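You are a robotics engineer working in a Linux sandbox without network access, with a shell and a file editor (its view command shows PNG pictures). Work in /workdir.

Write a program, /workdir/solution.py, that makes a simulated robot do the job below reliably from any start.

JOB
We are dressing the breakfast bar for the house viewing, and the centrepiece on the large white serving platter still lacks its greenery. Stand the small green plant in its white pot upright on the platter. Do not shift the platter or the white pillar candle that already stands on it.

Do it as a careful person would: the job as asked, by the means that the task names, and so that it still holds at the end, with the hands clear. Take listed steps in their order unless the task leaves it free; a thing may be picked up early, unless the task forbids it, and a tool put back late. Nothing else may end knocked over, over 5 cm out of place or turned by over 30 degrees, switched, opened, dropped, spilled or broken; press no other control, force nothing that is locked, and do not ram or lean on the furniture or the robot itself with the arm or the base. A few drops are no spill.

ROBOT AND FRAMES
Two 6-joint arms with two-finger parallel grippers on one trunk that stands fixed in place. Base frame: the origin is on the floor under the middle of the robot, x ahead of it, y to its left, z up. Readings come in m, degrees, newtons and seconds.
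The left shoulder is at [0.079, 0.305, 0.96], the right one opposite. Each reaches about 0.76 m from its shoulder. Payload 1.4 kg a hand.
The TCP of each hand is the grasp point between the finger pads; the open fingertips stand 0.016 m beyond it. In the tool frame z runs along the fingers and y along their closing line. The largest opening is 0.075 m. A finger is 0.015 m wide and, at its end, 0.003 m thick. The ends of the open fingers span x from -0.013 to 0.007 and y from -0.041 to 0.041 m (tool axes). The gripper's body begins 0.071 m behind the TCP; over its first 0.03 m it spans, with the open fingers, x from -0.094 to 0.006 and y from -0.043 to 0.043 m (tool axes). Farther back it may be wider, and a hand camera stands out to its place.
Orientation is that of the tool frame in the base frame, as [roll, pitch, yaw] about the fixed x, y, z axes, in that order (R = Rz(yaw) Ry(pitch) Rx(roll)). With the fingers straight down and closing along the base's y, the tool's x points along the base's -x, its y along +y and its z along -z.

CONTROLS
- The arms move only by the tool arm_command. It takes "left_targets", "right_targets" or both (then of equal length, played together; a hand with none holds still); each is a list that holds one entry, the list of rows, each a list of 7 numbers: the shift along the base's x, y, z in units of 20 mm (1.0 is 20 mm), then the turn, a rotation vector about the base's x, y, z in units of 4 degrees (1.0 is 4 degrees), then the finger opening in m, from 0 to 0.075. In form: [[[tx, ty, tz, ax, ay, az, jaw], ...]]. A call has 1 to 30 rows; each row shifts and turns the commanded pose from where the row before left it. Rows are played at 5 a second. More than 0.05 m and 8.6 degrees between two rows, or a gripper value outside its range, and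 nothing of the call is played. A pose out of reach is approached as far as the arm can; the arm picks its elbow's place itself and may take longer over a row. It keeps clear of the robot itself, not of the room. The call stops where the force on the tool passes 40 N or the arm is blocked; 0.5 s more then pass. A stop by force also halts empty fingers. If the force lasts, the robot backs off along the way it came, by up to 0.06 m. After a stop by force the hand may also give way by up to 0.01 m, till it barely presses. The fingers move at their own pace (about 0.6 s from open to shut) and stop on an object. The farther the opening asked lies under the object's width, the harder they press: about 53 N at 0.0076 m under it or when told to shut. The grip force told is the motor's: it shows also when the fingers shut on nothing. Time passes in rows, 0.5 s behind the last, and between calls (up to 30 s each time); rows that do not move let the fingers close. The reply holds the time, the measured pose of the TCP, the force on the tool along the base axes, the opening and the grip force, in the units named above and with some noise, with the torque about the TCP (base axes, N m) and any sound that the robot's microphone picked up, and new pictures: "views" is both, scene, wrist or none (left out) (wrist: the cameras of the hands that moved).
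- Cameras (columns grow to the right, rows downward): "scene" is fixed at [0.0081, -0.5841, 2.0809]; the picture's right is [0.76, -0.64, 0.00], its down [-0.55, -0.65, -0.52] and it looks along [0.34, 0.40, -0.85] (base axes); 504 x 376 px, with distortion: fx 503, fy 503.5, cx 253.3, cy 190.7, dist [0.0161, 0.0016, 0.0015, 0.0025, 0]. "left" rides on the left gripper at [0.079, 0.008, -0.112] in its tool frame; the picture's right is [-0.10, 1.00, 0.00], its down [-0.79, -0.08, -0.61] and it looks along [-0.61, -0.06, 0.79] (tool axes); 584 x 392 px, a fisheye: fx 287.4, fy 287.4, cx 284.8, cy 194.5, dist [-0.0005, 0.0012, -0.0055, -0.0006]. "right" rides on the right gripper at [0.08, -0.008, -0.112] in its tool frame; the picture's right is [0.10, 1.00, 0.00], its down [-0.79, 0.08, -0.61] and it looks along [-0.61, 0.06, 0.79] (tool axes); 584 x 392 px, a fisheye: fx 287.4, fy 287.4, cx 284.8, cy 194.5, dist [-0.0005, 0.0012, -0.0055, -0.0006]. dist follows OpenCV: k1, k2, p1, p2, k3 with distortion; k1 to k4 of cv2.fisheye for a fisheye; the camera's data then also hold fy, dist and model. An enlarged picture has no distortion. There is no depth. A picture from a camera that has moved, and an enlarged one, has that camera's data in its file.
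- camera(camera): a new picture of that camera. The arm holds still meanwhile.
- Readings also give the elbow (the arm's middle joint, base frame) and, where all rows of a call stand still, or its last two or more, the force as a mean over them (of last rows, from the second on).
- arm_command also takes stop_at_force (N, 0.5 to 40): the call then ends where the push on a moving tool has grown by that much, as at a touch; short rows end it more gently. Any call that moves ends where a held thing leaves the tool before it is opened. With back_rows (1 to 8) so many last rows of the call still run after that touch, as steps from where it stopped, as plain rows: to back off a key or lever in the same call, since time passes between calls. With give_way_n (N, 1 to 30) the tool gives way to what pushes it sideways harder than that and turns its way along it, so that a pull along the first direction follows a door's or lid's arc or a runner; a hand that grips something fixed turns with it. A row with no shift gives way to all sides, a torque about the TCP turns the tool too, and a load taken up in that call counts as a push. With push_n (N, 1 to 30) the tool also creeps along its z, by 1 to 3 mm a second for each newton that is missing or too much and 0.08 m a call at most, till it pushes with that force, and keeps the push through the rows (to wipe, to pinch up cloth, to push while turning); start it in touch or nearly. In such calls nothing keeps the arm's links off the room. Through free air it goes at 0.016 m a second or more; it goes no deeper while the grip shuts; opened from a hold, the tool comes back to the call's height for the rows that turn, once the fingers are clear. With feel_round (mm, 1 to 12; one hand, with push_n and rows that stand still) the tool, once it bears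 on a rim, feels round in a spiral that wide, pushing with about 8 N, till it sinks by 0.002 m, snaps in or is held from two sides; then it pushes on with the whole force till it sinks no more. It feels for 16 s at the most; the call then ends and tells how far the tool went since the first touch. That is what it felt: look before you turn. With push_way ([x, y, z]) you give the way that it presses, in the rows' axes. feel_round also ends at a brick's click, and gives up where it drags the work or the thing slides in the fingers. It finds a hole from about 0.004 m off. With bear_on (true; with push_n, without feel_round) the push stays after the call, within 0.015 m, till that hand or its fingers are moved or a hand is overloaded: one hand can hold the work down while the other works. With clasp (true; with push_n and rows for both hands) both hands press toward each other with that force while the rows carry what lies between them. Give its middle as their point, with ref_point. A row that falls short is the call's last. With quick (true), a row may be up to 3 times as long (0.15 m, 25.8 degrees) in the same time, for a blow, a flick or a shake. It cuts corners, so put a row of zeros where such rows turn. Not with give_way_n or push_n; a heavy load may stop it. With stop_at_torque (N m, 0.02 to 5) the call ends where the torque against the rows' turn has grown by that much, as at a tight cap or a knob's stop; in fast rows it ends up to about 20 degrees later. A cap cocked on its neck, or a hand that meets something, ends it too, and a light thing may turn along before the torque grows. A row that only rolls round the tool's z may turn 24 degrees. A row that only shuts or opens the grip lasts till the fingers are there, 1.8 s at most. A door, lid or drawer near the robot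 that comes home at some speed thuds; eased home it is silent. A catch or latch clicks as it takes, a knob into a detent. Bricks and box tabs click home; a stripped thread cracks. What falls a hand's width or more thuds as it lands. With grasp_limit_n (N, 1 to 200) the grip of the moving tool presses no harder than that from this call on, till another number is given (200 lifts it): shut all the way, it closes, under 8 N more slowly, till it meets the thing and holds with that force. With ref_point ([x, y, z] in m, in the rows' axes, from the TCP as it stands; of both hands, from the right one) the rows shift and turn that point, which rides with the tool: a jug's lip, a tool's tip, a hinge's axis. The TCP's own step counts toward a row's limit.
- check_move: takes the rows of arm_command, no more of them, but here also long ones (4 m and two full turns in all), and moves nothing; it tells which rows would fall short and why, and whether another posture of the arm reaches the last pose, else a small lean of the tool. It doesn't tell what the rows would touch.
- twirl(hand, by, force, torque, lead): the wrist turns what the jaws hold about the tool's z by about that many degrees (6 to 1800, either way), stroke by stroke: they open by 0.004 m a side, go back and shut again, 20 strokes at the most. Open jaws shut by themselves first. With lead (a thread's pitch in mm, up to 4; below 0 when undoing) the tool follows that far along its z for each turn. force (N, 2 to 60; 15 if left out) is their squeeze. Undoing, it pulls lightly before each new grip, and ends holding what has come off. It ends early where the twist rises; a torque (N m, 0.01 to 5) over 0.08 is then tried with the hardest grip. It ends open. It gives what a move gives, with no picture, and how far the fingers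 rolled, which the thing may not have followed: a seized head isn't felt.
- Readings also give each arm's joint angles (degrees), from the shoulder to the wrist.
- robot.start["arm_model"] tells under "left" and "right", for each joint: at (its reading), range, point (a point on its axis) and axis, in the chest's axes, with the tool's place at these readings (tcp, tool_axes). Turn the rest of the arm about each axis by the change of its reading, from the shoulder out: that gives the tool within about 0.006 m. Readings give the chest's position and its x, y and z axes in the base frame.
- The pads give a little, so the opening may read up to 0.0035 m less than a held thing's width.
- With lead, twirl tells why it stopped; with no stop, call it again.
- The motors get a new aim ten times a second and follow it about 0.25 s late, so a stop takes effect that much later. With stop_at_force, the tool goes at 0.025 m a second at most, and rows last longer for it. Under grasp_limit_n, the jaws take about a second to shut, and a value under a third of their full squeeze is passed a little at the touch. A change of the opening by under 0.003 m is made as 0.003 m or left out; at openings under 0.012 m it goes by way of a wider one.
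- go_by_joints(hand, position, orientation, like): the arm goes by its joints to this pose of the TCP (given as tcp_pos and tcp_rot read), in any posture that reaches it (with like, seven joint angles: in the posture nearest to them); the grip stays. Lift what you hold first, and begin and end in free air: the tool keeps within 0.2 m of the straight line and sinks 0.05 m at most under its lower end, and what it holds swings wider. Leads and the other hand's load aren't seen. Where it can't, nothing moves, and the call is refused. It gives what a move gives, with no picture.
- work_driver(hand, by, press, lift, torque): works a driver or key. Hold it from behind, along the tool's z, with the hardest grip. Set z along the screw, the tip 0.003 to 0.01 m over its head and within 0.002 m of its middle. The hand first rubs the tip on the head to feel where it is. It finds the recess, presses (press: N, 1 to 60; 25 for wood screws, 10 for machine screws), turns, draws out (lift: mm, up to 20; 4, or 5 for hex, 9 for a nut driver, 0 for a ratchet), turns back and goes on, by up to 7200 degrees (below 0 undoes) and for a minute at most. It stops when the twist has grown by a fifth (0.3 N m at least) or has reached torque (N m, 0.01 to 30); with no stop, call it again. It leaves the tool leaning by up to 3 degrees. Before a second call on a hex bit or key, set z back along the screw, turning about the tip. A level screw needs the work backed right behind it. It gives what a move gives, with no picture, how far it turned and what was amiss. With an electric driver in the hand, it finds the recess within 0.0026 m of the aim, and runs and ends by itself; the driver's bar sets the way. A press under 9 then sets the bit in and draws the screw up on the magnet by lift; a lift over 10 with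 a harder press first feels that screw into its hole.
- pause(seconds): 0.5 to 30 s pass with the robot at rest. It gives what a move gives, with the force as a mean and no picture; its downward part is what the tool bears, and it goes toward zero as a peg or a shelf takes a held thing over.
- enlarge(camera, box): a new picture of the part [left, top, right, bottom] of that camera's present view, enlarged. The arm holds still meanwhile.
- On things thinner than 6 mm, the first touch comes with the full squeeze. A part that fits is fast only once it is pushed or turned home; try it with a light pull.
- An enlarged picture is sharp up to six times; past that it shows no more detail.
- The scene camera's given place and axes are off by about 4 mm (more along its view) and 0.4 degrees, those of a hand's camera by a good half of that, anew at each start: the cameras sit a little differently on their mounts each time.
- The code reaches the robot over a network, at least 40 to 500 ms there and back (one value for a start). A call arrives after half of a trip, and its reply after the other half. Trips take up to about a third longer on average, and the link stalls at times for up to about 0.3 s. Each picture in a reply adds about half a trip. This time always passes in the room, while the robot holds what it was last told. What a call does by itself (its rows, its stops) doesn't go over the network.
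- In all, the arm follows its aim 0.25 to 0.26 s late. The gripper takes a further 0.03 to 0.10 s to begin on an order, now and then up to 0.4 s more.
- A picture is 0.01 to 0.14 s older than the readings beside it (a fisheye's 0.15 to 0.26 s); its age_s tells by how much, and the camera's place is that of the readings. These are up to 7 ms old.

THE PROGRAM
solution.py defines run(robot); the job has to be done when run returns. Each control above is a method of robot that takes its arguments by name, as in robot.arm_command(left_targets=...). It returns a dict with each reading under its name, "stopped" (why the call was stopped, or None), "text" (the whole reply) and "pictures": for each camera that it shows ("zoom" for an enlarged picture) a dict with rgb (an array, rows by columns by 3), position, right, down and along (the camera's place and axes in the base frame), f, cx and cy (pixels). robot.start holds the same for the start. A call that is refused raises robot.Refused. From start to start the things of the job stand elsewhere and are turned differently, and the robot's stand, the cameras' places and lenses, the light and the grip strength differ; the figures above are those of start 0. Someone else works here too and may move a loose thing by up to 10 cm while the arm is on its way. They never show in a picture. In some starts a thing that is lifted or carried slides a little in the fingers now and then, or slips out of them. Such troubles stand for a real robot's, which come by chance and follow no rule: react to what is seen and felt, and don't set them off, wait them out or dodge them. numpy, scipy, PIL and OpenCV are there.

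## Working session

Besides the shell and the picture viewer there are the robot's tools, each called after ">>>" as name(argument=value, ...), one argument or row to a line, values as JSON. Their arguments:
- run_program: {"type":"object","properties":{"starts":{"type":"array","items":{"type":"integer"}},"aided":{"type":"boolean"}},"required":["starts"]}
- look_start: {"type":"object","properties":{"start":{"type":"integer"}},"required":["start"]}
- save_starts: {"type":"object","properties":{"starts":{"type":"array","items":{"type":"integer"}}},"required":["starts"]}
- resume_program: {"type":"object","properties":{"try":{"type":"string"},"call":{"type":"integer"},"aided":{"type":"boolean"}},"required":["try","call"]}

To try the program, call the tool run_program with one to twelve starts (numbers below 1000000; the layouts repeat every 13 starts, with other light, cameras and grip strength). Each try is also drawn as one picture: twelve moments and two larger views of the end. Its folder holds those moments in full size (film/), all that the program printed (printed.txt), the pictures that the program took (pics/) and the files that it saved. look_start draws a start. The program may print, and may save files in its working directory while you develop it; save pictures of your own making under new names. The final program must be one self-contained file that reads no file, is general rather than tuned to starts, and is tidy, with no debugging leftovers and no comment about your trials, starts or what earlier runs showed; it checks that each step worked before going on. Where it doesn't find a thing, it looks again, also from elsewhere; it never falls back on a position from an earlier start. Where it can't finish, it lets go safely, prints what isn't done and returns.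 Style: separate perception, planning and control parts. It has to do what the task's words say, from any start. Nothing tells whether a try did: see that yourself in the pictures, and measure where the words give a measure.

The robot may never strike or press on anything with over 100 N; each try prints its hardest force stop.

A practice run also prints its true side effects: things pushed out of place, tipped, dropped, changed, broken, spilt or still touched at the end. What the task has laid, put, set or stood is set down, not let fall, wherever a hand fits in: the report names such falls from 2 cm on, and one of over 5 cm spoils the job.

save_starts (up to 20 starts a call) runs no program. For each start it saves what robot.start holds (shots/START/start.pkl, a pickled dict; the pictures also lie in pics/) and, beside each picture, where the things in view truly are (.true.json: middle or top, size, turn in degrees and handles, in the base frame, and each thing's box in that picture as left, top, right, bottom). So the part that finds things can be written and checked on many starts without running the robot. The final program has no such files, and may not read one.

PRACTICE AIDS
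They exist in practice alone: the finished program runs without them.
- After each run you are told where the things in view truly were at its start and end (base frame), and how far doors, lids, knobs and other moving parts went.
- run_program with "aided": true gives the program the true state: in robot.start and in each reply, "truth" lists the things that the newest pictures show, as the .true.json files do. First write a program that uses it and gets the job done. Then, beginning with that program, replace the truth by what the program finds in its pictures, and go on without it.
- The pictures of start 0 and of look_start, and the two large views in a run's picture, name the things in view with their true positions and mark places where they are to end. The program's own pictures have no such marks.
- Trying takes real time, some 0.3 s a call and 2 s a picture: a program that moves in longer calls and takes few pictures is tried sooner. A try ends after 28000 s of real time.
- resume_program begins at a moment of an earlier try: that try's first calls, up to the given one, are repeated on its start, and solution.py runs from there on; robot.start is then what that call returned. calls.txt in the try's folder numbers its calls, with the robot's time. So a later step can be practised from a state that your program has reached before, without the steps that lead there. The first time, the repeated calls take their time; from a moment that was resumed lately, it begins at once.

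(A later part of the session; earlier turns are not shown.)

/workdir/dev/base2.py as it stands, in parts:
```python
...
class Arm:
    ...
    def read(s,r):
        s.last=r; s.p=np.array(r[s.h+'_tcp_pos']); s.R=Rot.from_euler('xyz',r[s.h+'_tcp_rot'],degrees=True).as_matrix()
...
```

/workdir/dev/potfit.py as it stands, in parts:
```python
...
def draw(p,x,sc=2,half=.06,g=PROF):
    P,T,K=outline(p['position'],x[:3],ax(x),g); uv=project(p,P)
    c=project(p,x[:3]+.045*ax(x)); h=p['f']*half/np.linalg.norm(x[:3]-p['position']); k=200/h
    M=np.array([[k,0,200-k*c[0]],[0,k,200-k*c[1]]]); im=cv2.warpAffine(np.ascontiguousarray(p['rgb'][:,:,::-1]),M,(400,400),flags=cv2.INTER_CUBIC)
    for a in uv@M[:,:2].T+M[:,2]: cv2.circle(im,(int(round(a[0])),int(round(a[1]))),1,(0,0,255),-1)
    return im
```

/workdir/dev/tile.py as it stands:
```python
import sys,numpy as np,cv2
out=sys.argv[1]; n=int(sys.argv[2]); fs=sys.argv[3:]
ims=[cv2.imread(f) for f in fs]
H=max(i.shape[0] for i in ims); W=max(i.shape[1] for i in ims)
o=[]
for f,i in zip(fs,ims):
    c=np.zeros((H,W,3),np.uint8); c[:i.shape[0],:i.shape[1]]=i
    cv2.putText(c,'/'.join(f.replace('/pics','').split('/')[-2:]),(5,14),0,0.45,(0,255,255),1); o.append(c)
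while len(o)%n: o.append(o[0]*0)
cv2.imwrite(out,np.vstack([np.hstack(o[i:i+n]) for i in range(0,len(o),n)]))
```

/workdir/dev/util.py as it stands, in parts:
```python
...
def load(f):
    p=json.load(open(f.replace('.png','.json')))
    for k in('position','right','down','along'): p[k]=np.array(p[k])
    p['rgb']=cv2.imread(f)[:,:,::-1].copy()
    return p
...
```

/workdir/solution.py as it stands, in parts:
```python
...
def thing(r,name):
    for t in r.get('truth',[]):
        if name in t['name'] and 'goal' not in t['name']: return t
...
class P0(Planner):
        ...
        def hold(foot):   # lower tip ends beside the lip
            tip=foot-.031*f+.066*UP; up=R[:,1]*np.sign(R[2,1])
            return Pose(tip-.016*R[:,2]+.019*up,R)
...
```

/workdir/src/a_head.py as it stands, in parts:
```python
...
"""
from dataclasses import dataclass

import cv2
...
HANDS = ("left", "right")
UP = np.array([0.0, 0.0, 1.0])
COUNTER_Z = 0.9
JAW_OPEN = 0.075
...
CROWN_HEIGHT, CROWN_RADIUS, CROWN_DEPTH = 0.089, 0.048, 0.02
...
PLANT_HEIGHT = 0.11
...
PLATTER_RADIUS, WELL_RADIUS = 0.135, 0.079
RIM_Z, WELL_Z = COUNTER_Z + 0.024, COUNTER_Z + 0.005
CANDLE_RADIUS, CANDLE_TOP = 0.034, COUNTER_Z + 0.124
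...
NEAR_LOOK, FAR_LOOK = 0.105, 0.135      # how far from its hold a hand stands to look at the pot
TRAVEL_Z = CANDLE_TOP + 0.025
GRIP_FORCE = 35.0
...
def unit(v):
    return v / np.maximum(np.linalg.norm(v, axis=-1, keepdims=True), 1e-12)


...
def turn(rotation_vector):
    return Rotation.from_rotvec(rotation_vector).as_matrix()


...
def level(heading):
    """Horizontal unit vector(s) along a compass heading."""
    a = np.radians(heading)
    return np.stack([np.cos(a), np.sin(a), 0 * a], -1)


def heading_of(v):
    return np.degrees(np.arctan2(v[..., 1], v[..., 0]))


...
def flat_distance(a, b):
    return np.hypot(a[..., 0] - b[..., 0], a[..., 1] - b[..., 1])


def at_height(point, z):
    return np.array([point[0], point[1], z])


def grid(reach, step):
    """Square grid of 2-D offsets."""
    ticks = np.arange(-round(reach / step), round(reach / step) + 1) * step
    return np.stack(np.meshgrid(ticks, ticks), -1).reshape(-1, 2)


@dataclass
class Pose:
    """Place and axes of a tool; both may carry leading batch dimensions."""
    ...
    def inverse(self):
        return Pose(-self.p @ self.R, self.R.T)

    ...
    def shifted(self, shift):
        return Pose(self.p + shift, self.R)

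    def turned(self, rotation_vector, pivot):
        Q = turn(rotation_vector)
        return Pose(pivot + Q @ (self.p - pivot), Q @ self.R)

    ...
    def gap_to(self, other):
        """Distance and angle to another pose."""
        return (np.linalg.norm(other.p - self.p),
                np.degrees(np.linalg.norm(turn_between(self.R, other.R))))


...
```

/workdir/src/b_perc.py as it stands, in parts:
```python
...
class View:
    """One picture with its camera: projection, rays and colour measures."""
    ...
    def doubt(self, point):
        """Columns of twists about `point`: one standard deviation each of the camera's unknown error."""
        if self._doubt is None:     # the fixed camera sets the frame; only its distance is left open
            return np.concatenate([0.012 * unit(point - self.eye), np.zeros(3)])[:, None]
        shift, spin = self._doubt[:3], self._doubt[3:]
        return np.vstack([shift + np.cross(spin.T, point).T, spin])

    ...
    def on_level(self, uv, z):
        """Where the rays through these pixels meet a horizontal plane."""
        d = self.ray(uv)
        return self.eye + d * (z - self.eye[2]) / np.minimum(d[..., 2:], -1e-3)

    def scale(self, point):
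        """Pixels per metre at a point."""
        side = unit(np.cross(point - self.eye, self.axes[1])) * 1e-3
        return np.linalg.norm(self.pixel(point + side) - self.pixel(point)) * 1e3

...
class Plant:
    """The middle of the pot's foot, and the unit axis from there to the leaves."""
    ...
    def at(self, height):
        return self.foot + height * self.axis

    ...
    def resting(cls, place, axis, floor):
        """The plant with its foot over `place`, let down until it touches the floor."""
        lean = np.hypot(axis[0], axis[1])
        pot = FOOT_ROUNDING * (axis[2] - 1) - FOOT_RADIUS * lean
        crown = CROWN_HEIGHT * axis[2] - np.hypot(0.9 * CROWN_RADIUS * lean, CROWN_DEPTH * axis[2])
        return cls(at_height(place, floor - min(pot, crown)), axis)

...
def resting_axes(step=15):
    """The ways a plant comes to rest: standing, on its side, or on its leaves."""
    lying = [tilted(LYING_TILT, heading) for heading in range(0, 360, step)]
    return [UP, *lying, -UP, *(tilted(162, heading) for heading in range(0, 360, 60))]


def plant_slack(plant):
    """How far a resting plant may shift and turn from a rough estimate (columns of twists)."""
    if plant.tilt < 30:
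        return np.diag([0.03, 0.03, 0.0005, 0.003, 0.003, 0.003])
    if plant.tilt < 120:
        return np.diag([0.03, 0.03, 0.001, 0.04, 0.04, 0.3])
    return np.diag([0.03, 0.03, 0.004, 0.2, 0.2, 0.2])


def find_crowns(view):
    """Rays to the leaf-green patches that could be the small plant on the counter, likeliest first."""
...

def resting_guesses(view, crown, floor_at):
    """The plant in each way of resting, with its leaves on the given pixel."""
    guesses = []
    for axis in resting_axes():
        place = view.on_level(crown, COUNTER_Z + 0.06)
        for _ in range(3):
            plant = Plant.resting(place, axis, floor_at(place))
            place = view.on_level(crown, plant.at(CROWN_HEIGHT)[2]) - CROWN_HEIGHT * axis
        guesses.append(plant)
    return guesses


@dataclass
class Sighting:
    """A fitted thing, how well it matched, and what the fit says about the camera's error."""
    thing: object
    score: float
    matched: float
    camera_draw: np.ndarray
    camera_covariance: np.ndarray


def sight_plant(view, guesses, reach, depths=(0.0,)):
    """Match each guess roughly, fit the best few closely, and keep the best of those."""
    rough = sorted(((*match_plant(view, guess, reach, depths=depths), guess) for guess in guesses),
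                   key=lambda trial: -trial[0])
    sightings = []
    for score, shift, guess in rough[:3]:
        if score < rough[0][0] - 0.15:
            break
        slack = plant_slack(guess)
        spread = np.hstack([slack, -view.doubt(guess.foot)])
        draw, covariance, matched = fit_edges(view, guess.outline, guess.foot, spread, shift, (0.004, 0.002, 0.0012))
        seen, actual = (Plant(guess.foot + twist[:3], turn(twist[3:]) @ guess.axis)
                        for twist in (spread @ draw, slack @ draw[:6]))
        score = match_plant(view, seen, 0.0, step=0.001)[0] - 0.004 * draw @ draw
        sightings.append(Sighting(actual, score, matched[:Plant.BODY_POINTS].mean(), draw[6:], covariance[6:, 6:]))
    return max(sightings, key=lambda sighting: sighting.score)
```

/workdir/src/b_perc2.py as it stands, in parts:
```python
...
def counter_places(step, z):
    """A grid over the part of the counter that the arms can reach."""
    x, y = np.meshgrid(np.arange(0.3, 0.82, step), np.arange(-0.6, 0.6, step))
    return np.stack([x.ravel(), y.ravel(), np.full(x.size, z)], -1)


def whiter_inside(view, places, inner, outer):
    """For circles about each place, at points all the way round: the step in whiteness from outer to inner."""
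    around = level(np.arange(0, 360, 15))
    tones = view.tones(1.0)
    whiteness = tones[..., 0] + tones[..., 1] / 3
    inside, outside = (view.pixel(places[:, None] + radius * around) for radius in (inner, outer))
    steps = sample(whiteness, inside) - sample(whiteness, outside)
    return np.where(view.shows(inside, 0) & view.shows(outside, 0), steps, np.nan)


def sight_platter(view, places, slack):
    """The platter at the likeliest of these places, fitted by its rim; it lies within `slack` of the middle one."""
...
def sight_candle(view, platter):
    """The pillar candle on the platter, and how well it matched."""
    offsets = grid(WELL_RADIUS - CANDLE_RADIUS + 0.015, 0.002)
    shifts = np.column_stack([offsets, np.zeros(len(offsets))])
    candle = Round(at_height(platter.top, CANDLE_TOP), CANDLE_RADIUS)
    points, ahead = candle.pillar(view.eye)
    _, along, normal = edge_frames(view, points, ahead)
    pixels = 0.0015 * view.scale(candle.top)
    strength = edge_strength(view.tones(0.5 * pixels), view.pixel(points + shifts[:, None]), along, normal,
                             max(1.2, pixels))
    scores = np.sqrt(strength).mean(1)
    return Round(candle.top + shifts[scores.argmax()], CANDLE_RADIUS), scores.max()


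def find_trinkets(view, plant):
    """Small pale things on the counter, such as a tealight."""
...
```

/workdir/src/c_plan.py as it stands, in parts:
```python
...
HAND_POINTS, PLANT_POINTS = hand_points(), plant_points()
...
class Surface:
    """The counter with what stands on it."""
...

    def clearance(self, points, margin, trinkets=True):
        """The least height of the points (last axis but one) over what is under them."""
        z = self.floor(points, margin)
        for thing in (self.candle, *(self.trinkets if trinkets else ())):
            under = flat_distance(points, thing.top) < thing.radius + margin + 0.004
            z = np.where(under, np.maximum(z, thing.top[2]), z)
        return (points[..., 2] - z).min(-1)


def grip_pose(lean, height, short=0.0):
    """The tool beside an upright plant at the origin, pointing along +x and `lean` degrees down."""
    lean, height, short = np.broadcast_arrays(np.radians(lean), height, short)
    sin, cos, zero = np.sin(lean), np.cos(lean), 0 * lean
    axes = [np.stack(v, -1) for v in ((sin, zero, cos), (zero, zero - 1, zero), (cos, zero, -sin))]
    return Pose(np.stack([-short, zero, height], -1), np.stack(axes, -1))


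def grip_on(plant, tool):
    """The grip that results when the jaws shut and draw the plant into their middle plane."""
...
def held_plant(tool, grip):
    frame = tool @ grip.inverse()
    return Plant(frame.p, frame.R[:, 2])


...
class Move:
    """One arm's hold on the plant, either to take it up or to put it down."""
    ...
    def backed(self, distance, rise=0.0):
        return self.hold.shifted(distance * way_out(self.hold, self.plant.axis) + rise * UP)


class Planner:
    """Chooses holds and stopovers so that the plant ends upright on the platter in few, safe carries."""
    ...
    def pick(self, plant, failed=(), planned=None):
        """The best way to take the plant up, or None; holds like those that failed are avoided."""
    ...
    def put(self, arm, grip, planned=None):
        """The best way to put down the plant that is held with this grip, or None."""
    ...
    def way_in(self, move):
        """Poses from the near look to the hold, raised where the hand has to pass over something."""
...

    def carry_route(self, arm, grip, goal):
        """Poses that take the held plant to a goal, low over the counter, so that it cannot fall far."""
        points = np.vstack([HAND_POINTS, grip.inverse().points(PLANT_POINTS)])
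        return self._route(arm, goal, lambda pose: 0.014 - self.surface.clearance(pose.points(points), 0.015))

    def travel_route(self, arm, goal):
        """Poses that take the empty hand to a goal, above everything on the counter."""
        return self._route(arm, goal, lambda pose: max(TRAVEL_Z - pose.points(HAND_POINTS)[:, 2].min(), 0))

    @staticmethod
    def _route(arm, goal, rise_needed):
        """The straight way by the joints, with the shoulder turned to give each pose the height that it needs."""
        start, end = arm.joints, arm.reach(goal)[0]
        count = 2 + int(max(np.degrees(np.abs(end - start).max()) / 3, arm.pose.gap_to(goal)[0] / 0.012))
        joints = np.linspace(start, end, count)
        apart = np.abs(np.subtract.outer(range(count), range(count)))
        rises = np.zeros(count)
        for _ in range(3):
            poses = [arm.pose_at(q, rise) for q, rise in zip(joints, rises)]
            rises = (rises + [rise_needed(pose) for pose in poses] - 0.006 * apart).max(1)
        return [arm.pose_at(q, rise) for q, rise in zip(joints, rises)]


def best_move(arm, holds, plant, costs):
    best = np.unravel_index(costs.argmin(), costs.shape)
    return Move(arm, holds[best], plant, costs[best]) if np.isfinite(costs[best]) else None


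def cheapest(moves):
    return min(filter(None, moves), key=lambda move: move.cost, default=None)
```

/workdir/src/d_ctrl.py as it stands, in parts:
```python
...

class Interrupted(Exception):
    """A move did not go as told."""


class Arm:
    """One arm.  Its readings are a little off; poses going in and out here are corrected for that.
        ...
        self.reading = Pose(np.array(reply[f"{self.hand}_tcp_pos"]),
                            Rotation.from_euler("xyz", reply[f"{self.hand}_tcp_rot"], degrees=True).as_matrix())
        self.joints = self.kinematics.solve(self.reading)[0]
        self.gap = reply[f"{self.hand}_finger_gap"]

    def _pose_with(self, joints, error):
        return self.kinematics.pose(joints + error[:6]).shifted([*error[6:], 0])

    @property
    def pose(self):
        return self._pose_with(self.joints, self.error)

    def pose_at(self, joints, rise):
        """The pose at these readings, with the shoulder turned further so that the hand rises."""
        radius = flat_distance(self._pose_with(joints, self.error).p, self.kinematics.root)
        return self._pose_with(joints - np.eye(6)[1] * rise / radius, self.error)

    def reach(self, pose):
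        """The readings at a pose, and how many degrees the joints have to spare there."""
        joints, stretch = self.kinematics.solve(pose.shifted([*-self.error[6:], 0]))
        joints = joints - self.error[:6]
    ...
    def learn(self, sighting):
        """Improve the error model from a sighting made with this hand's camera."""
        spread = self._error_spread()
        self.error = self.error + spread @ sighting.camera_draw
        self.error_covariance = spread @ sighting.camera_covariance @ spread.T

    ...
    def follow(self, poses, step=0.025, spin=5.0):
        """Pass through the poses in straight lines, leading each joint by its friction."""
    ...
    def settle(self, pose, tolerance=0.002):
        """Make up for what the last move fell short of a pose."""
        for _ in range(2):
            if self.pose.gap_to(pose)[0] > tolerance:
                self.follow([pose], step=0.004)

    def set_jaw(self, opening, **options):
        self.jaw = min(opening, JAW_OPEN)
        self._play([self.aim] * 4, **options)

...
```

```bash
cd /workdir && python3 - <<'E'
p='src/b_perc.py'; s=open(p).read()
s=s.replace('''def plant_slack(plant):
    """How far a resting plant may shift and turn from a rough estimate (columns of twists)."""
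    if plant.tilt < 30:
        return np.diag([0.03, 0.03, 0.0005, 0.003, 0.003, 0.003])
    if plant.tilt < 120:
        return np.diag([0.03, 0.03, 0.001, 0.04, 0.04, 0.3])
    return np.diag([0.03, 0.03, 0.004, 0.2, 0.2, 0.2])
''','''def plant_leeway(plant, slack):
    """How far a resting plant may shift and turn from an estimate (columns of twists)."""
    if plant.tilt < 30:
        return np.diag([slack, slack, 0.0005, 0.003, 0.003, 0.003])
    if plant.tilt < 120:
        return np.diag([1.5 * slack, 1.5 * slack, 0.001, 0.06, 0.06, 0.3])
    return np.diag([1.5 * slack, 1.5 * slack, 0.004, 0.2, 0.2, 0.2])
''')
a=s.index('def resting_guesses'); b=s.index('@dataclass\nclass Sighting')
s=s[:a]+'''def resting_guesses(view, crown, floor_at):
    """The plant in each way of resting, with its leaves on the given pixel."""
    guesses = []
    for flat_axis in resting_axes():
        axis, height = flat_axis, COUNTER_Z + 0.06
        for _ in range(3):
            leaves = view.on_level(crown, height)
            place = leaves - CROWN_HEIGHT * axis
            axis = unit(flat_axis + (floor_at(leaves) - floor_at(place)) / CROWN_HEIGHT * UP)
            plant = Plant.resting(place, axis, floor_at(place))
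            height = plant.at(CROWN_HEIGHT)[2]
        guesses.append(plant)
    return guesses


def swung_guesses(plant):
    """The plant as estimated and, unless it stands, swung a little about its leaves."""
    swings = [0.0] if plant.tilt < 30 else [0.0, -12.0, 12.0, -24.0, 24.0]
    axes = turn(np.radians(swings)[:, None] * UP) @ plant.axis
    return [Plant(plant.at(0.05) - 0.05 * axis, axis) for axis in axes]


def crown_offset(view, plant):
    """From where the middle of this plant's crown should be to where the leaves are seen, or None if they are not."""
    middle = plant.at(CROWN_HEIGHT)
    pixel, radius = view.pixel(middle), CROWN_RADIUS * view.scale(middle)
    kernel = cv2.getStructuringElement(cv2.MORPH_ELLIPSE, (2 * int(radius / 8) + 3,) * 2)
    solid = cv2.morphologyEx(view.leaves().astype(np.uint8), cv2.MORPH_CLOSE, kernel)
    solid = cv2.morphologyEx(solid, cv2.MORPH_OPEN, kernel)
    outlines = [outline for outline in cv2.findContours(solid, cv2.RETR_EXTERNAL, cv2.CHAIN_APPROX_SIMPLE)[0]
                if cv2.pointPolygonTest(outline, tuple(map(float, pixel)), True) > -0.5 * radius]
    moments = max(map(cv2.moments, outlines), key=lambda m: m["m00"], default=None)
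    if moments is None or moments["m00"] < 0.15 * np.pi * radius ** 2:
        return None
    ray = view.ray(np.array([moments["m10"], moments["m01"]]) / moments["m00"])
    across = plant.axis if abs(ray @ plant.axis) > 0.7 else ray
    return view.eye + ray * ((middle - view.eye) @ across) / (ray @ across) - middle


'''+s[b:]
s=s.replace('''    camera_covariance: np.ndarray

''','''    camera_covariance: np.ndarray

    @property
    def sure(self):
        return self.score >= 0.42 and self.matched >= 0.6

''')
s=s.replace("def sight_plant(view, guesses, reach, depths=(0.0,)):","def sight_plant(view, guesses, reach, slack=0.03, depths=(0.0,)):")
s=s.replace('''        slack = plant_slack(guess)
        spread = np.hstack([slack, -view.doubt(guess.foot)])''','''        leeway = plant_leeway(guess, slack)
        spread = np.hstack([leeway, -view.doubt(guess.foot)])''')
s=s.replace("(spread @ draw, slack @ draw[:6])","(spread @ draw, leeway @ draw[:6])")
open(p,'w').write(s)

p='src/b_perc2.py'; s=open(p).read()
s+='''

class Cameras:
    """Takes the pictures, and finds things in them.  What a hand's camera sees also calibrates its arm."""

    def __init__(self, robot, arms):
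        self.robot, self.arms = robot, {arm.hand: arm for arm in arms}

    def _view(self, camera, picture):
        return self.arms[camera].view(picture) if camera in self.arms else View(picture)

    def picture(self, camera):
        return self._view(camera, self.robot.camera(camera=camera)["pictures"][camera])

    def close_up(self, camera, view, point, radius):
        """An enlarged picture around a point; the view itself where enlarging would not help."""
        middle, reach = view.pixel(point), radius * view.scale(point)
        low, high = np.maximum(middle - reach, 0), np.minimum(middle + reach, view.size)
        if (high - low).min() < 20 or ((high - low) / view.size).max() > 0.6:
            return view
        reply = self.robot.enlarge(camera=camera, box=[int(edge) for edge in (*low, *high)])
        return self._view(camera, reply["pictures"]["zoom"])

    def search_platter(self, camera):
        """The platter and its candle, or None."""
        view = self.picture(camera)
        rough = sight_platter(view, counter_places(0.007, RIM_Z), 0.03)
        if rough.score < 0.45:
            return None
        view = self.close_up(camera, view, rough.thing.top + 0.02 * UP, 0.15)
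        platter = sight_platter(view, around(rough.thing.top, 0.012, 0.003), 0.03)
        candle, score = sight_candle(view, platter.thing)
        return (platter.thing, candle) if platter.score > 0.45 and score > 0.45 else None

    def search_plant(self, camera, floor_at):
        """The best sighting of the plant anywhere on the counter, or None."""
        view, sightings = self.picture(camera), []
        for crown in find_crowns(view)[:3]:
            place = view.on_level(crown, COUNTER_Z + 0.065)
            close = self.close_up(camera, view, place, 0.125)
            crown = min(find_crowns(close) or [close.pixel(place)],
                        key=lambda pixel: np.linalg.norm(pixel - close.pixel(place)))
            sightings.append(sight_plant(close, resting_guesses(close, crown, floor_at), 0.022))
            if sightings[-1].sure:
                break
        return max(sightings, key=lambda sighting: sighting.score, default=None)

    def recheck_plant(self, arm, plant, slack):
        """The plant as a hand's camera sees it near an estimate, or None."""
        view = self.close_up(arm.hand, self.picture(arm.hand), plant.at(0.03), 0.065)
        sighting = sight_plant(view, swung_guesses(plant), 0.012 + 3 * slack, slack, depths=(-0.014, 0.0, 0.014))
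        if not sighting.sure:
            return None
        arm.learn(sighting)
        return sighting.thing

    def recheck_platter(self, arm, platter):
        """Calibrate an arm on the platter's rim; tells whether the rim was seen."""
        sighting = sight_platter(self.picture(arm.hand), around(platter.top, 0.03, 0.003), 0.0005)
        seen = sighting.score > 0.2 and sighting.matched > 0.25
        if seen:
            arm.learn(sighting)
        return seen
'''
s=s.replace('''def whiter_inside(''','''def around(point, reach, step):
    """A level grid around a point."""
    offsets = grid(reach, step)
    return point + np.column_stack([offsets, np.zeros(len(offsets))])


def whiter_inside(''')
s=s.replace('''    around = level(np.arange(0, 360, 15))
''','''    spokes = level(np.arange(0, 360, 15))
''').replace("radius * around) for","radius * spokes) for")
s=s.replace('''    offsets = grid(WELL_RADIUS - CANDLE_RADIUS + 0.015, 0.002)
    shifts = np.column_stack([offsets, np.zeros(len(offsets))])
''','''    shifts = around(np.zeros(3), WELL_RADIUS - CANDLE_RADIUS + 0.015, 0.002)
''')
open(p,'w').write(s)

p='src/c_plan.py'; s=open(p).read()
a=s.index('    def carry_route'); b=s.index('def best_move')
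s=s[:a].rstrip()+'''

    def carry_route(self, arm, grip, goal):
        """Poses that take the held plant over a goal, low above the counter, so that it cannot fall far."""
        points = np.vstack([HAND_POINTS, grip.inverse().points(PLANT_POINTS)])
        return route(arm, goal, lambda pose: 0.014 - self.surface.clearance(pose.points(points), 0.012))


def travel_route(arm, goal):
    """Poses that take the empty hand to a goal, above everything on the counter."""
    return [*route(arm, goal, lambda pose: TRAVEL_Z - pose.points(HAND_POINTS)[:, 2].min()), goal]


def route(arm, goal, rise_needed):
    """The straight way by the joints, with the shoulder turned to give each pose the height that it needs."""
    start, end = arm.joints, arm.reach(goal)[0]
    count = 2 + int(max(np.degrees(np.abs(end - start).max()) / 3, arm.pose.gap_to(goal)[0] / 0.012))
    joints = np.linspace(start, end, count)
    apart = np.abs(np.subtract.outer(range(count), range(count)))
    rises = np.zeros(count)
    for _ in range(3):
        poses = [arm.pose_at(q, rise) for q, rise in zip(joints, rises)]
        rises = np.maximum((rises + [rise_needed(pose) for pose in poses] - 0.006 * apart).max(1), 0)
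    return [arm.pose_at(q, rise) for q, rise in zip(joints, rises)]


def lookouts(arm):
    """Poses from which a hand's camera overlooks the counter."""
    inward = -np.sign(arm.kinematics.root[1])
    for heading in (15 * inward, 50 * inward):
        yield Pose(at_height(arm.kinematics.root + 0.33 * level(heading), COUNTER_Z + 0.2),
                   turn(np.radians(heading + 180) * UP) @ grip_pose(110, 0).R)


'''+s[b:]
open(p,'w').write(s)
E
cat > src/e_job.py <<'E'


# ================================================================== the job

class CannotFinish(Exception):
    """There is no way left to do the job."""


class Job:
    """Finds the things, then carries the plant, stage by stage, until it is seen standing on the platter."""

    MOST_CARRIES = 10

    def __init__(self, robot):
        self.arms = [Arm(robot, hand) for hand in HANDS]
        self.cameras = Cameras(robot, self.arms)
        self.surface = self.planner = None
        self.failed_picks = []
        self.engaged = None     # the move of a hand that has its fingers at the plant

    def do(self):
        self.surface = Surface(*self.find_platter())
        plant = self.find_plant()
        self.surface.trinkets = find_trinkets(self.cameras.picture("scene"), plant)
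        self.planner = Planner(self.arms, self.surface)
        for _ in range(self.MOST_CARRIES):
            try:
                plant = plant or self.find_plant()
                if not self.surface.is_served(plant):
                    plant = self.put_down(self.take_up(plant))
                if self.surface.is_served(plant) and self.confirm(plant):
                    return
            except Setback as setback:
                print(f"Trying again: {setback}.")
                self.let_go()
            plant = None
        raise CannotFinish("the plant could not be brought there")

    # ---- searching

    def viewpoints(self):
        """The cameras to search with, one after another; the arms move in between to give new views."""
        yield "scene"
        yield from (arm.hand for arm in self.arms if arm.is_out)
        self.park()
        yield "scene"
        for arm in self.arms:
            for pose in lookouts(arm):
                self.travel(arm, pose)
                yield arm.hand

    def find_platter(self):
        for camera in self.viewpoints():
            if found := self.cameras.search_platter(camera):
                return found
        raise CannotFinish("the platter with the candle was not found")

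    def find_plant(self):
        doubtful = []
        for camera in self.viewpoints():
            if sighting := self.cameras.search_plant(camera, self.surface.floor):
                if sighting.sure:
                    return sighting.thing
                doubtful.append(sighting)
        if not doubtful:
            raise CannotFinish("the plant was not found")
        return max(doubtful, key=lambda sighting: sighting.score).thing

    def confirm(self, plant):
        """With the hands clear: are the leaves still where those of the standing plant belong?"""
        self.park()
        view = self.cameras.close_up("scene", self.cameras.picture("scene"), plant.at(0.06), 0.125)
        offset = crown_offset(view, plant)
        return offset is not None and np.linalg.norm(offset) < 0.03

    # ---- moving the empty hands

    def travel(self, arm, goal):
        """Take one hand to a pose over the counter; the other one makes room first."""
        self.park(but=arm)
        if not arm.is_out:
            arm.follow([arm.home])
        arm.follow(travel_route(arm, goal))

    def park(self, but=None):
        for arm in self.arms:
            if arm is not but and arm.is_out:
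                arm.follow(travel_route(arm, arm.home))

    def let_go(self):
        """Open the fingers gently, and back them away from the plant."""
        if self.engaged:
            arm, axis = self.engaged.arm, self.engaged.plant.axis
            if arm.holds_pot:
                arm.set_jaw(arm.gap + 0.007)
            arm.set_jaw(JAW_OPEN)
            here = Move(arm, arm.pose, self.engaged.plant, 0.0)
            self.engaged = None
            arm.follow(self.planner.way_in(here)[::-1], step=0.01)

    # ---- taking the plant up

    def line_up(self, plant):
        """Bring a hand before the plant, and refine the hold until it has been checked from close by."""
        move, looked = None, None
        for _ in range(6):
            move = self.planner.pick(plant, self.failed_picks, move)
            if move is None:
                raise CannotFinish("the plant is out of reach")
            arm, near = move.arm, move.backed(NEAR_LOOK, 0.012)
            distance, angle = arm.pose.gap_to(near)
            if looked is arm and distance < 0.02 and angle < 12:
                return move
            if looked is arm and distance < 0.09 and angle < 25:
                arm.follow([near], step=0.015)
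            else:
                self.travel(arm, move.backed(FAR_LOOK, 0.04))
            plant = self.cameras.recheck_plant(arm, plant, 0.003 if looked is arm else 0.006)
            if plant is None:
                self.failed_picks.append(move)
                raise Setback("the plant is not where it was seen")
            looked = arm
        raise Setback("no steady hold was found")

    def take_up(self, plant):
        """Reach in under the leaves and pinch the pot; returns the load."""
        move = self.line_up(plant)
        arm, way = move.arm, self.planner.way_in(move)
        self.failed_picks.append(move)
        arm.follow(way[:-4], step=0.012)
        self.engaged = move
        offset = crown_offset(self.cameras.picture(arm.hand), move.plant)
        if offset is None or np.linalg.norm(offset) > 0.025:
            raise Setback("the plant has moved")
        arm.follow(way[-4:], step=0.007)
        arm.settle(move.hold)
        arm.set_jaw(0.0, grasp_limit_n=GRIP_FORCE)
        if not arm.holds_pot:
            raise Setback("the fingers missed the pot")
        self.failed_picks.pop()
        return Load(arm, move.plant, offset)

    # ---- putting it down

    def plan_put(self, load, planned=None):
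        """Check the grip, and choose how to put the plant down with it."""
        if not load.arm.holds_pot:
            raise Setback("the pot has slipped out")
        load.update(self.cameras.picture(load.arm.hand))
        self.engaged = self.planner.put(load.arm, load.grip, planned) or self.engaged
        return self.engaged

    def put_down(self, load):
        """Carry the plant to its next place, lower it and let go; returns it as it should then rest."""
        arm = load.arm
        move = self.plan_put(load)
        if self.surface.is_served(move.plant):
            outward = level(heading_of(move.plant.foot - self.surface.candle.top))
            arm.follow(self.planner.carry_route(arm, load.grip, move.hold.shifted(0.035 * outward)), step=0.015)
            self.cameras.recheck_platter(arm, self.surface.platter)
            move = self.plan_put(load, move)
        for _ in range(3):
            arm.follow(self.planner.carry_route(arm, load.grip, move.hold), step=0.015)
            if self.surface.is_served(move.plant):
                self.cameras.recheck_platter(arm, self.surface.platter)
            move = self.plan_put(load, move)
            distance, angle = arm.pose.gap_to(move.hold)
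            if flat_distance(arm.pose.p, move.hold.p) < 0.015 and angle < 10:
                break
        arm.follow([move.hold.shifted(0.008 * UP)], step=0.008)
        arm.follow([move.hold], step=0.004)
        arm.settle(move.hold)
        self.let_go()
        return move.plant


def run(robot):
    job = Job(robot)
    try:
        job.do()
        print("Done: the plant stands on the platter.")
    except (CannotFinish, Setback) as reason:
        print(f"Not done: the plant does not stand on the platter, because {reason}.")
        with suppress(Setback):
            job.let_go()
            job.park()
E
python3 - <<'E'
p='/workdir/src/a_head.py'; s=open(p).read()
s=s.replace("from dataclasses import dataclass\n","from contextlib import suppress\nfrom dataclasses import dataclass\n")
open(p,'w').write(s)
p='/workdir/src/d_ctrl.py'; s=open(p).read()
s=s.replace('''class Interrupted(Exception):
    """A move did not go as told."""''','''class Setback(Exception):
    """A step did not go as planned.''' + '"""').replace("Interrupted","Setback")
s=s.replace('''    def pose_at(self''','''    @property
    def is_out(self):
        return flat_distance(self.reading.p, self.home.p) > 0.05 or self.reading.gap_to(self.home)[1] > 20

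    def pose_at(self''')
s+='''

class Load:
    """The plant in a hand.  The leaves hide the pot, but show how far it has tipped between the fingers."""

    def __init__(self, arm, plant, crown_offset):
        self.arm = arm
        self.grip = grip_on(plant, arm.pose)
        self.lopsided = crown_offset @ unit(np.cross(plant.axis, arm.pose.R[:, 1]))

    def update(self, view):
        tool = self.arm.pose
        plant = held_plant(tool, self.grip)
        offset = crown_offset(view, plant)
        if offset is not None and (view.eye - plant.foot) @ plant.axis > PLANT_HEIGHT + 0.03:
            ahead = offset @ unit(np.cross(plant.axis, tool.R[:, 1])) - self.lopsided
            pinch = self.grip.p[2] * UP
            tipped = np.clip(0.8 * ahead / (CROWN_HEIGHT - pinch[2]), -0.4, 0.4)
            self.grip = self.grip.turned([0, -tipped, 0], pinch)
'''
open(p,'w').write(s)
p='/workdir/src/c_plan.py'; s=open(p).read()
s=s.replace('''    def clearance(self''','''    def is_served(self, plant):
        return plant.tilt < 10 and flat_distance(plant.foot, self.platter.top) < WELL_RADIUS - 0.01

    def clearance(self''')
open(p,'w').write(s)
E
cat > dev/trace.py <<'E'

import pickle
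np.set_printoptions(precision=1,suppress=True,linewidth=170)
_T={'truth':None,'clock':0}
def _thing(T,name):
    for t in T or []:
        if name in t['name'] and 'goal' not in t['name']: return t
class _Spy:
    def __init__(s,r): s._r=r; s.start=r.start; s.Refused=r.Refused; _T['truth']=r.start.get('truth')
    def __getattr__(s,n):
        f=getattr(s._r,n)
        def g(**k):
            r=f(**k); _T['n']=_T.get('n',0)+1
            if 'clock' in r: _T['clock']=r['clock']
            if r.get('pictures'): _T['truth']=r.get('truth')
            return r
        return g
def _tr(arm=None):
    t=_thing(_T['truth'],'small pot')
    if not t: return ''
    c=np.array(t['centre'])
    if t['tilt']<30: c=c-.008*level(np.array(t['yaw']))
    return ' | true %.0f %.0f z%.0f yaw %d tilt %d'%(*(c[:2]*1000),(c[2]-.955)*1000,t['yaw'],t['tilt'])
def _p(*a): print('%3d %3.0fs'%(_T.get('n',0),_T['clock']),*a)
def _pl(p): return '(%.0f %.0f) tilt %.0f/%.0f'%(*(p.at(.055)[:2]*1000),p.tilt,heading_of(p.axis))
def _g(g): return 'lean %.0f h %.0f s %.0f'%(np.degrees(np.arctan2(-g.R[2,2],g.R[0,2])),g.p[2]*1000,-g.p[0]*1000)
def _m(m):
    if not m: return 'none'
    q,sl=m.arm.reach(m.hold); z=m.hold.R[:,2]
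    return '%s %s hd %.0f roll %.0f slack %.0f cost %.1f %s'%(m.arm.hand[0],_g(grip_on(m.plant,m.hold)),heading_of(z),np.degrees(np.arcsin(m.hold.R[2,1])),sl,m.cost,_pl(m.plant))
def _wrap(owner,name,fmt):
    f=owner[name] if isinstance(owner,dict) else getattr(owner,name)
    def g(*a,**k):
        r=f(*a,**k); t=fmt(r,*a,**k)
        if t: _p(name,t)
        return r
    if isinstance(owner,dict): owner[name]=g
    else: setattr(owner,name,g)
_G=globals()
_wrap(_G,'sight_plant',lambda r,v,g,*a,**k:'%.2f %.2f n%d '%(r.score,r.matched,len(g))+_pl(r.thing)+_tr())
_wrap(_G,'sight_platter',lambda r,*a:'%.2f %.2f '%(r.score,r.matched)+str(r.thing.top[:2]*1000))
_wrap(_G,'sight_candle',lambda r,v,p:'%.2f '%r[1]+str((r[0].top-p.top)[:2]*1000))
_wrap(_G,'crown_offset',lambda r,*a:str(None if r is None else r*1000)+_tr())
_wrap(_G,'find_trinkets',lambda r,*a:str([tuple((t.top[:2]*1000).round().astype(int).tolist()) for t in r]))
_wrap(Planner,'pick',lambda r,*a:_m(r))
_wrap(Planner,'put',lambda r,s,arm,g,*a:'[%s] '%_g(g)+_m(r))
_wrap(Arm,'learn',lambda r,a,s:'%s %s'%(np.degrees(a.error[:6]),a.error[6:]*1000))
_wrap(Arm,'set_jaw',lambda r,a,*x,**k:'gap %.1f'%(a.gap*1000))
_wrap(Arm,'settle',lambda r,a,p,*x:'miss %s %.1f'%((a.pose.p-p.p)*1000,a.pose.gap_to(p)[1]))
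_run=run
def run(robot): _run(_Spy(robot))
E
cat > mk.sh <<'E'
#!/bin/bash
cd /workdir; if [ -n "$1" ]; then cat src/*.py $(for n in "$@"; do echo dev/$n.py; done) > solution.py; else cat src/*.py > solution.py; fi; python3 -m py_compile solution.py
E
./mk.sh trace
```

```text
(no output)
```

>>> run_program(
  starts=[3,7],
  aided=true,
)

```text
start 3: the program ran to its end; ended at 75 s after 34 calls; force stops 0; side effects: none; picture: runs/018_start3/film.png
truly, at the start (base frame, m): small pot plant middle [0.443, 0.053, 0.955], turned -173.0 degrees; serving platter middle [0.57, -0.22, 0.912], turned -90.0 degrees; pillar candle middle [0.57, -0.268, 0.964], turned -90.0 degrees; coaster middle [0.66, 0.26, 0.903], turned -90.0 degrees; teaspoon middle [0.715, 0.41, 0.907], turned -82.0 degrees; tealight middle [0.66, 0.14, 0.908], turned -90.0 degrees
truly, at the end (base frame, m): small pot plant middle [0.529, -0.179, 0.96], turned 137.0 degrees; serving platter middle [0.57, -0.22, 0.912], turned -90.0 degrees; pillar candle middle [0.57, -0.268, 0.964], turned -90.0 degrees; coaster middle [0.66, 0.26, 0.903], turned -90.0 degrees; teaspoon middle [0.715, 0.41, 0.907], turned -82.0 degrees; tealight middle [0.66, 0.14, 0.908], turned -90.0 degrees
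  1   0s sight_platter 0.84 0.78 [ 553.8 -222.4]
  2   0s sight_platter 0.87 0.77 [ 553.2 -222.2]
  2   0s sight_candle 0.75 [ -6. -54.]
  4   0s sight_plant 0.81 0.98 n32 (429 55) tilt 0/-152 | true 451 54 z0 yaw -173 tilt 0
  5   0s find_trinkets [(652, 140), (324, -344), (700, -600), (336, 284)]
  5   0s pick r lean 46 h 40 s 6 hd -20 roll -0 slack 16 cost 8.1 (429 55) tilt 0/-152
 10  24s sight_plant 0.47 0.65 n1 (432 56) tilt 0/-135 | true 451 54 z0 yaw -173 tilt 0
 10  24s learn [ 0.6  0.3  0.2  0.2 -3.   1.4] [-7.7 -1.6]
 10  24s pick r lean 46 h 40 s 6 hd -20 roll -0 slack 13 cost 7.4 (432 56) tilt 0/-135
 13  28s sight_plant 0.47 0.62 n1 (433 56) tilt 0/10 | true 451 54 z0 yaw -173 tilt 0
 13  28s learn [ 0.7  0.3  0.2 -0.1 -2.7  1.9] [-9.8 -2.3]
 13  28s pick r lean 46 h 40 s 6 hd -20 roll 0 slack 12 cost 7.1 (433 56) tilt 0/10
 15  34s crown_offset [-9.1  3.8  0. ] | true 451 54 z0 yaw -173 tilt 0
 16  36s settle miss [-0.1 -0.5 -0.1] 0.1
 17  39s set_jaw gap 51.3
 18  39s crown_offset [-0.9 -1.1 -0. ] | true 456 48 z2 yaw -173 tilt 5
 18  39s put [lean 37 h 38 s 6] r lean 40 h 49 s 4 hd -52 roll 0 slack 19 cost 5.2 (526 -175) tilt 0/0
 20  45s sight_platter 0.37 0.74 [ 553.2 -222.1]
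 20  45s learn [ 0.3 -0.2 -0.1 -0.6 -1.5  1.4] [-20.   -6.6]
 21  45s crown_offset [-5.3  4.   0.2] | true 534 -158 z30 yaw 155 tilt 3
 21  45s put [lean 34 h 37 s 6] r lean 40 h 50 s 2 hd -52 roll 0 slack 19 cost 7.7 (520 -179) tilt 0/0
 23  49s sight_platter 0.61 0.69 [ 553.2 -222.2]
 23  49s learn [ 0.3 -0.3 -0.1 -0.7 -1.5  1.2] [-20.9  -6.3]
 24  49s crown_offset [-7.4  6.5  0.9] | true 541 -191 z58 yaw 155 tilt 6
 24  49s put [lean 34 h 37 s 6] r lean 40 h 50 s 2 hd -52 roll 0 slack 19 cost 7.5 (520 -179) tilt 0/0
 27  56s settle miss [ 0.7  0.4 -1.7] 0.3
 28  58s set_jaw gap 58.2
 29  60s set_jaw gap 75.0
 34  74s crown_offset [ 0.  -2.8  2.7] | true 535 -184 z5 yaw 137 tilt 0
Done: the plant stands on the platter.

start 7: the program ran to its end; ended at 127 s after 69 calls; force stops 0; side effects: none; picture: runs/018_start7/film.png
truly, at the start (base frame, m): small pot plant middle [0.547, 0.161, 0.955], turned 84.0 degrees; serving platter middle [0.57, -0.17, 0.912], turned -90.0 degrees; pillar candle middle [0.57, -0.218, 0.964], turned -90.0 degrees; tealight middle [0.66, 0.19, 0.908], turned -90.0 degrees; coaster middle [0.66, 0.31, 0.903], turned -90.0 degrees; bar cupboard right door middle [0.388, 0.194, 0.492], turned to 0.0 degrees (shut 0.0, open 92.0)
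truly, at the end (base frame, m): small pot plant middle [0.558, -0.107, 0.96], turned 28.0 degrees; serving platter middle [0.57, -0.17, 0.912], turned -90.0 degrees; pillar candle middle [0.57, -0.218, 0.964], turned -90.0 degrees; tealight middle [0.66, 0.19, 0.908], turned -90.0 degrees; coaster middle [0.66, 0.31, 0.903], turned -90.0 degrees
truly, parts that move: bar cupboard right door turns from 0 (shut) to 92 (open) degrees: 0 at the start, 0 to 0 on the way, 0 at the end
4 tilt 0
 23  42s settle miss [ 0.1 -0.2 -0.4] 0.3
 24  44s set_jaw gap 53.0
 25  44s crown_offset [-3.4 -0.5 -0. ] | true 544 155 z0 yaw 84 tilt 0
 25  44s put [lean 38 h 37 s 6] l lean 41 h 41 s 4 hd 28 roll 0 slack 20 cost 10.0 (433 -4) tilt 0/0
 27  49s crown_offset [-7.5 -2.2  0.5] | true 430 1 z5 yaw 65 tilt 1
 27  49s put [lean 38 h 37 s 6] l lean 41 h 41 s 4 hd 28 roll 0 slack 20 cost 10.2 (433 -4) tilt 0/0
 29  51s settle miss [-0.1 -1.7 -1. ] 0.7
 30  53s set_jaw gap 60.0
 31  55s set_jaw gap 75.0
 34  59s sight_plant 0.68 0.96 n32 (434 -2) tilt 0/83 | true 432 -0 z0 yaw 64 tilt 0
 34  59s pick r lean 46 h 43 s 6 hd -20 roll 0 slack 10 cost 9.0 (434 -2) tilt 0/83
 41  81s sight_plant 0.69 0.88 n1 (435 -4) tilt 0/26 | true 432 -0 z0 yaw 64 tilt 0
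 41  81s learn [ 0.5  0.3  0.1 -0.2 -0.1 -1.2] [-0.8  4.1]
 41  81s pick r lean 46 h 43 s 6 hd -20 roll 0 slack 10 cost 8.3 (435 -4) tilt 0/26
 44  84s sight_plant 0.65 0.85 n1 (435 -4) tilt 0/-22 | true 432 -0 z0 yaw 64 tilt 0
 44  84s learn [ 0.5  0.2  0.1 -0.1  0.1 -1.3] [-1.7  3.6]
 44  84s pick r lean 46 h 43 s 6 hd -20 roll -0 slack 10 cost 8.1 (435 -4) tilt 0/-22
 46  89s crown_offset [-5.7 11.2  0. ] | true 432 -0 z0 yaw 64 tilt 0
 47  90s settle miss [0.2 1.3 0.1] 0.5
 48  93s set_jaw gap 51.0
 49  93s crown_offset [ 4.7  6.2 -0. ] | true 441 -4 z0 yaw 56 tilt 0
 49  93s put [lean 36 h 38 s 6] r lean 39 h 50 s 4 hd -40 roll 0 slack 9 cost 7.3 (530 -136) tilt 0/0
 51  96s sight_platter 0.31 0.34 [ 568.3 -174. ]
 51  96s learn [ 0.6  0.   0.  -0.5  0.6 -1.7] [-3.3  2.6]
 52  96s crown_offset [-0.4 10.6  0.7] | true 520 -109 z27 yaw 36 tilt 6
 52  96s put [lean 34 h 38 s 6] r lean 40 h 51 s 2 hd -44 roll 0 slack 16 cost 8.9 (530 -136) tilt 0/0
 54 100s sight_platter 0.47 0.42 [ 568.3 -174. ]
 54 100s learn [ 0.6  0.   0.  -0.5  0.6 -1.8] [-2.7  2.6]
 55 100s crown_offset [-1.1 11.2  1.6] | true 533 -145 z61 yaw 32 tilt 8
 55 100s put [lean 33 h 38 s 6] r lean 39 h 50 s 2 hd -44 roll 0 slack 16 cost 9.7 (541 -127) tilt 0/0
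 57 103s sight_platter 0.35 0.30 [ 568.3 -174. ]
 57 103s learn [ 0.6 -0.   0.  -0.5  0.8 -1.9] [-3.1  1. ]
 58 103s crown_offset [-1.3 11.6  1.7] | true 544 -138 z66 yaw 31 tilt 9
 58 103s put [lean 33 h 38 s 6] r lean 39 h 50 s 2 hd -44 roll 0 slack 16 cost 9.3 (541 -127) tilt 0/0
 62 110s settle miss [1.9 1.6 6.3] 0.6
 63 111s set_jaw gap 58.1
 64 113s set_jaw gap 75.0
 69 126s crown_offset [14.  14.1  0. ] | true 551 -111 z5 yaw 28 tilt 0
Done: the plant stands on the platter.
```

```bash
cd /workdir && ls runs/018_start3/pics/*.png runs/018_start7/pics/*.png | xargs -n1 basename | tr '\n' ' '; python3 dev/tile.py dev/t2.png 4 runs/018_start3/pics/{010,013}_zoom.png runs/018_start7/pics/{041,044}_zoom.png runs/018_start7/pics/{046,049,051,057}_right.png runs/018_start3/pics/{015,018,020,023}_right.png
```

```text
000_left.png 000_right.png 000_scene.png 001_scene.png 002_zoom.png 003_scene.png 004_zoom.png 005_scene.png 011_right.png 012_zoom.png 015_right.png 016_zoom.png 019_right.png 022_right.png 026_right.png 027_right.png 029_right.png 030_right.png 043_scene.png 044_zoom.png 000_left.png 000_right.png 000_scene.png 001_scene.png 002_zoom.png 003_scene.png 004_zoom.png 005_scene.png 011_left.png 012_zoom.png 013_scene.png 014_zoom.png 020_left.png 021_zoom.png 023_left.png 024_zoom.png 027_left.png 030_left.png 033_left.png 040_scene.png 041_zoom.png 049_right.png 050_zoom.png 053_right.png 054_zoom.png 056_right.png 060_right.png 063_right.png 064_right.png 066_right.png 067_right.png 070_right.png 071_right.png 084_scene.png 085_zoom.png [ WARN:0@0.014] global loadsave.cpp:275 findDecoder imread_('runs/018_start3/pics/010_zoom.png'): can't open/read file: check file path/integrity
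[ WARN:0@0.014] global loadsave.cpp:275 findDecoder imread_('runs/018_start3/pics/013_zoom.png'): can't open/read file: check file path/integrity
[ WARN:0@0.031] global loadsave.cpp:275 findDecoder imread_('runs/018_start7/pics/044_zoom.png'): can't open/read file: check file path/integrity
[ WARN:0@0.031] global loadsave.cpp:275 findDecoder imread_('runs/018_start7/pics/046_right.png'): can't open/read file: check file path/integrity
[ WARN:0@0.042] global loadsave.cpp:275 findDecoder imread_('runs/018_start7/pics/051_right.png'): can't open/read file: check file path/integrity
[ WARN:0@0.042] global loadsave.cpp:275 findDecoder imread_('runs/018_start7/pics/057_right.png'): can't open/read file: check file path/integrity
[ WARN:0@0.053] global loadsave.cpp:275 findDecoder imread_('runs/018_start3/pics/018_right.png'): can't open/read file: check file path/integrity
[ WARN:0@0.053] global loadsave.cpp:275 findDecoder imread_('runs/018_start3/pics/020_right.png'): can't open/read file: check file path/integrity
[ WARN:0@0.053] global loadsave.cpp:275 findDecoder imread_('runs/018_start3/pics/023_right.png'): can't open/read file: check file path/integrity
Traceback (most recent call last):
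  File "/workdir/dev/tile.py", line 4, in <module>
    H=max(i.shape[0] for i in ims); W=max(i.shape[1] for i in ims)
  File "/workdir/dev/tile.py", line 4, in <genexpr>
    H=max(i.shape[0] for i in ims); W=max(i.shape[1] for i in ims)
          ^^^^^^^
AttributeError: 'NoneType' object has no attribute 'shape'
```

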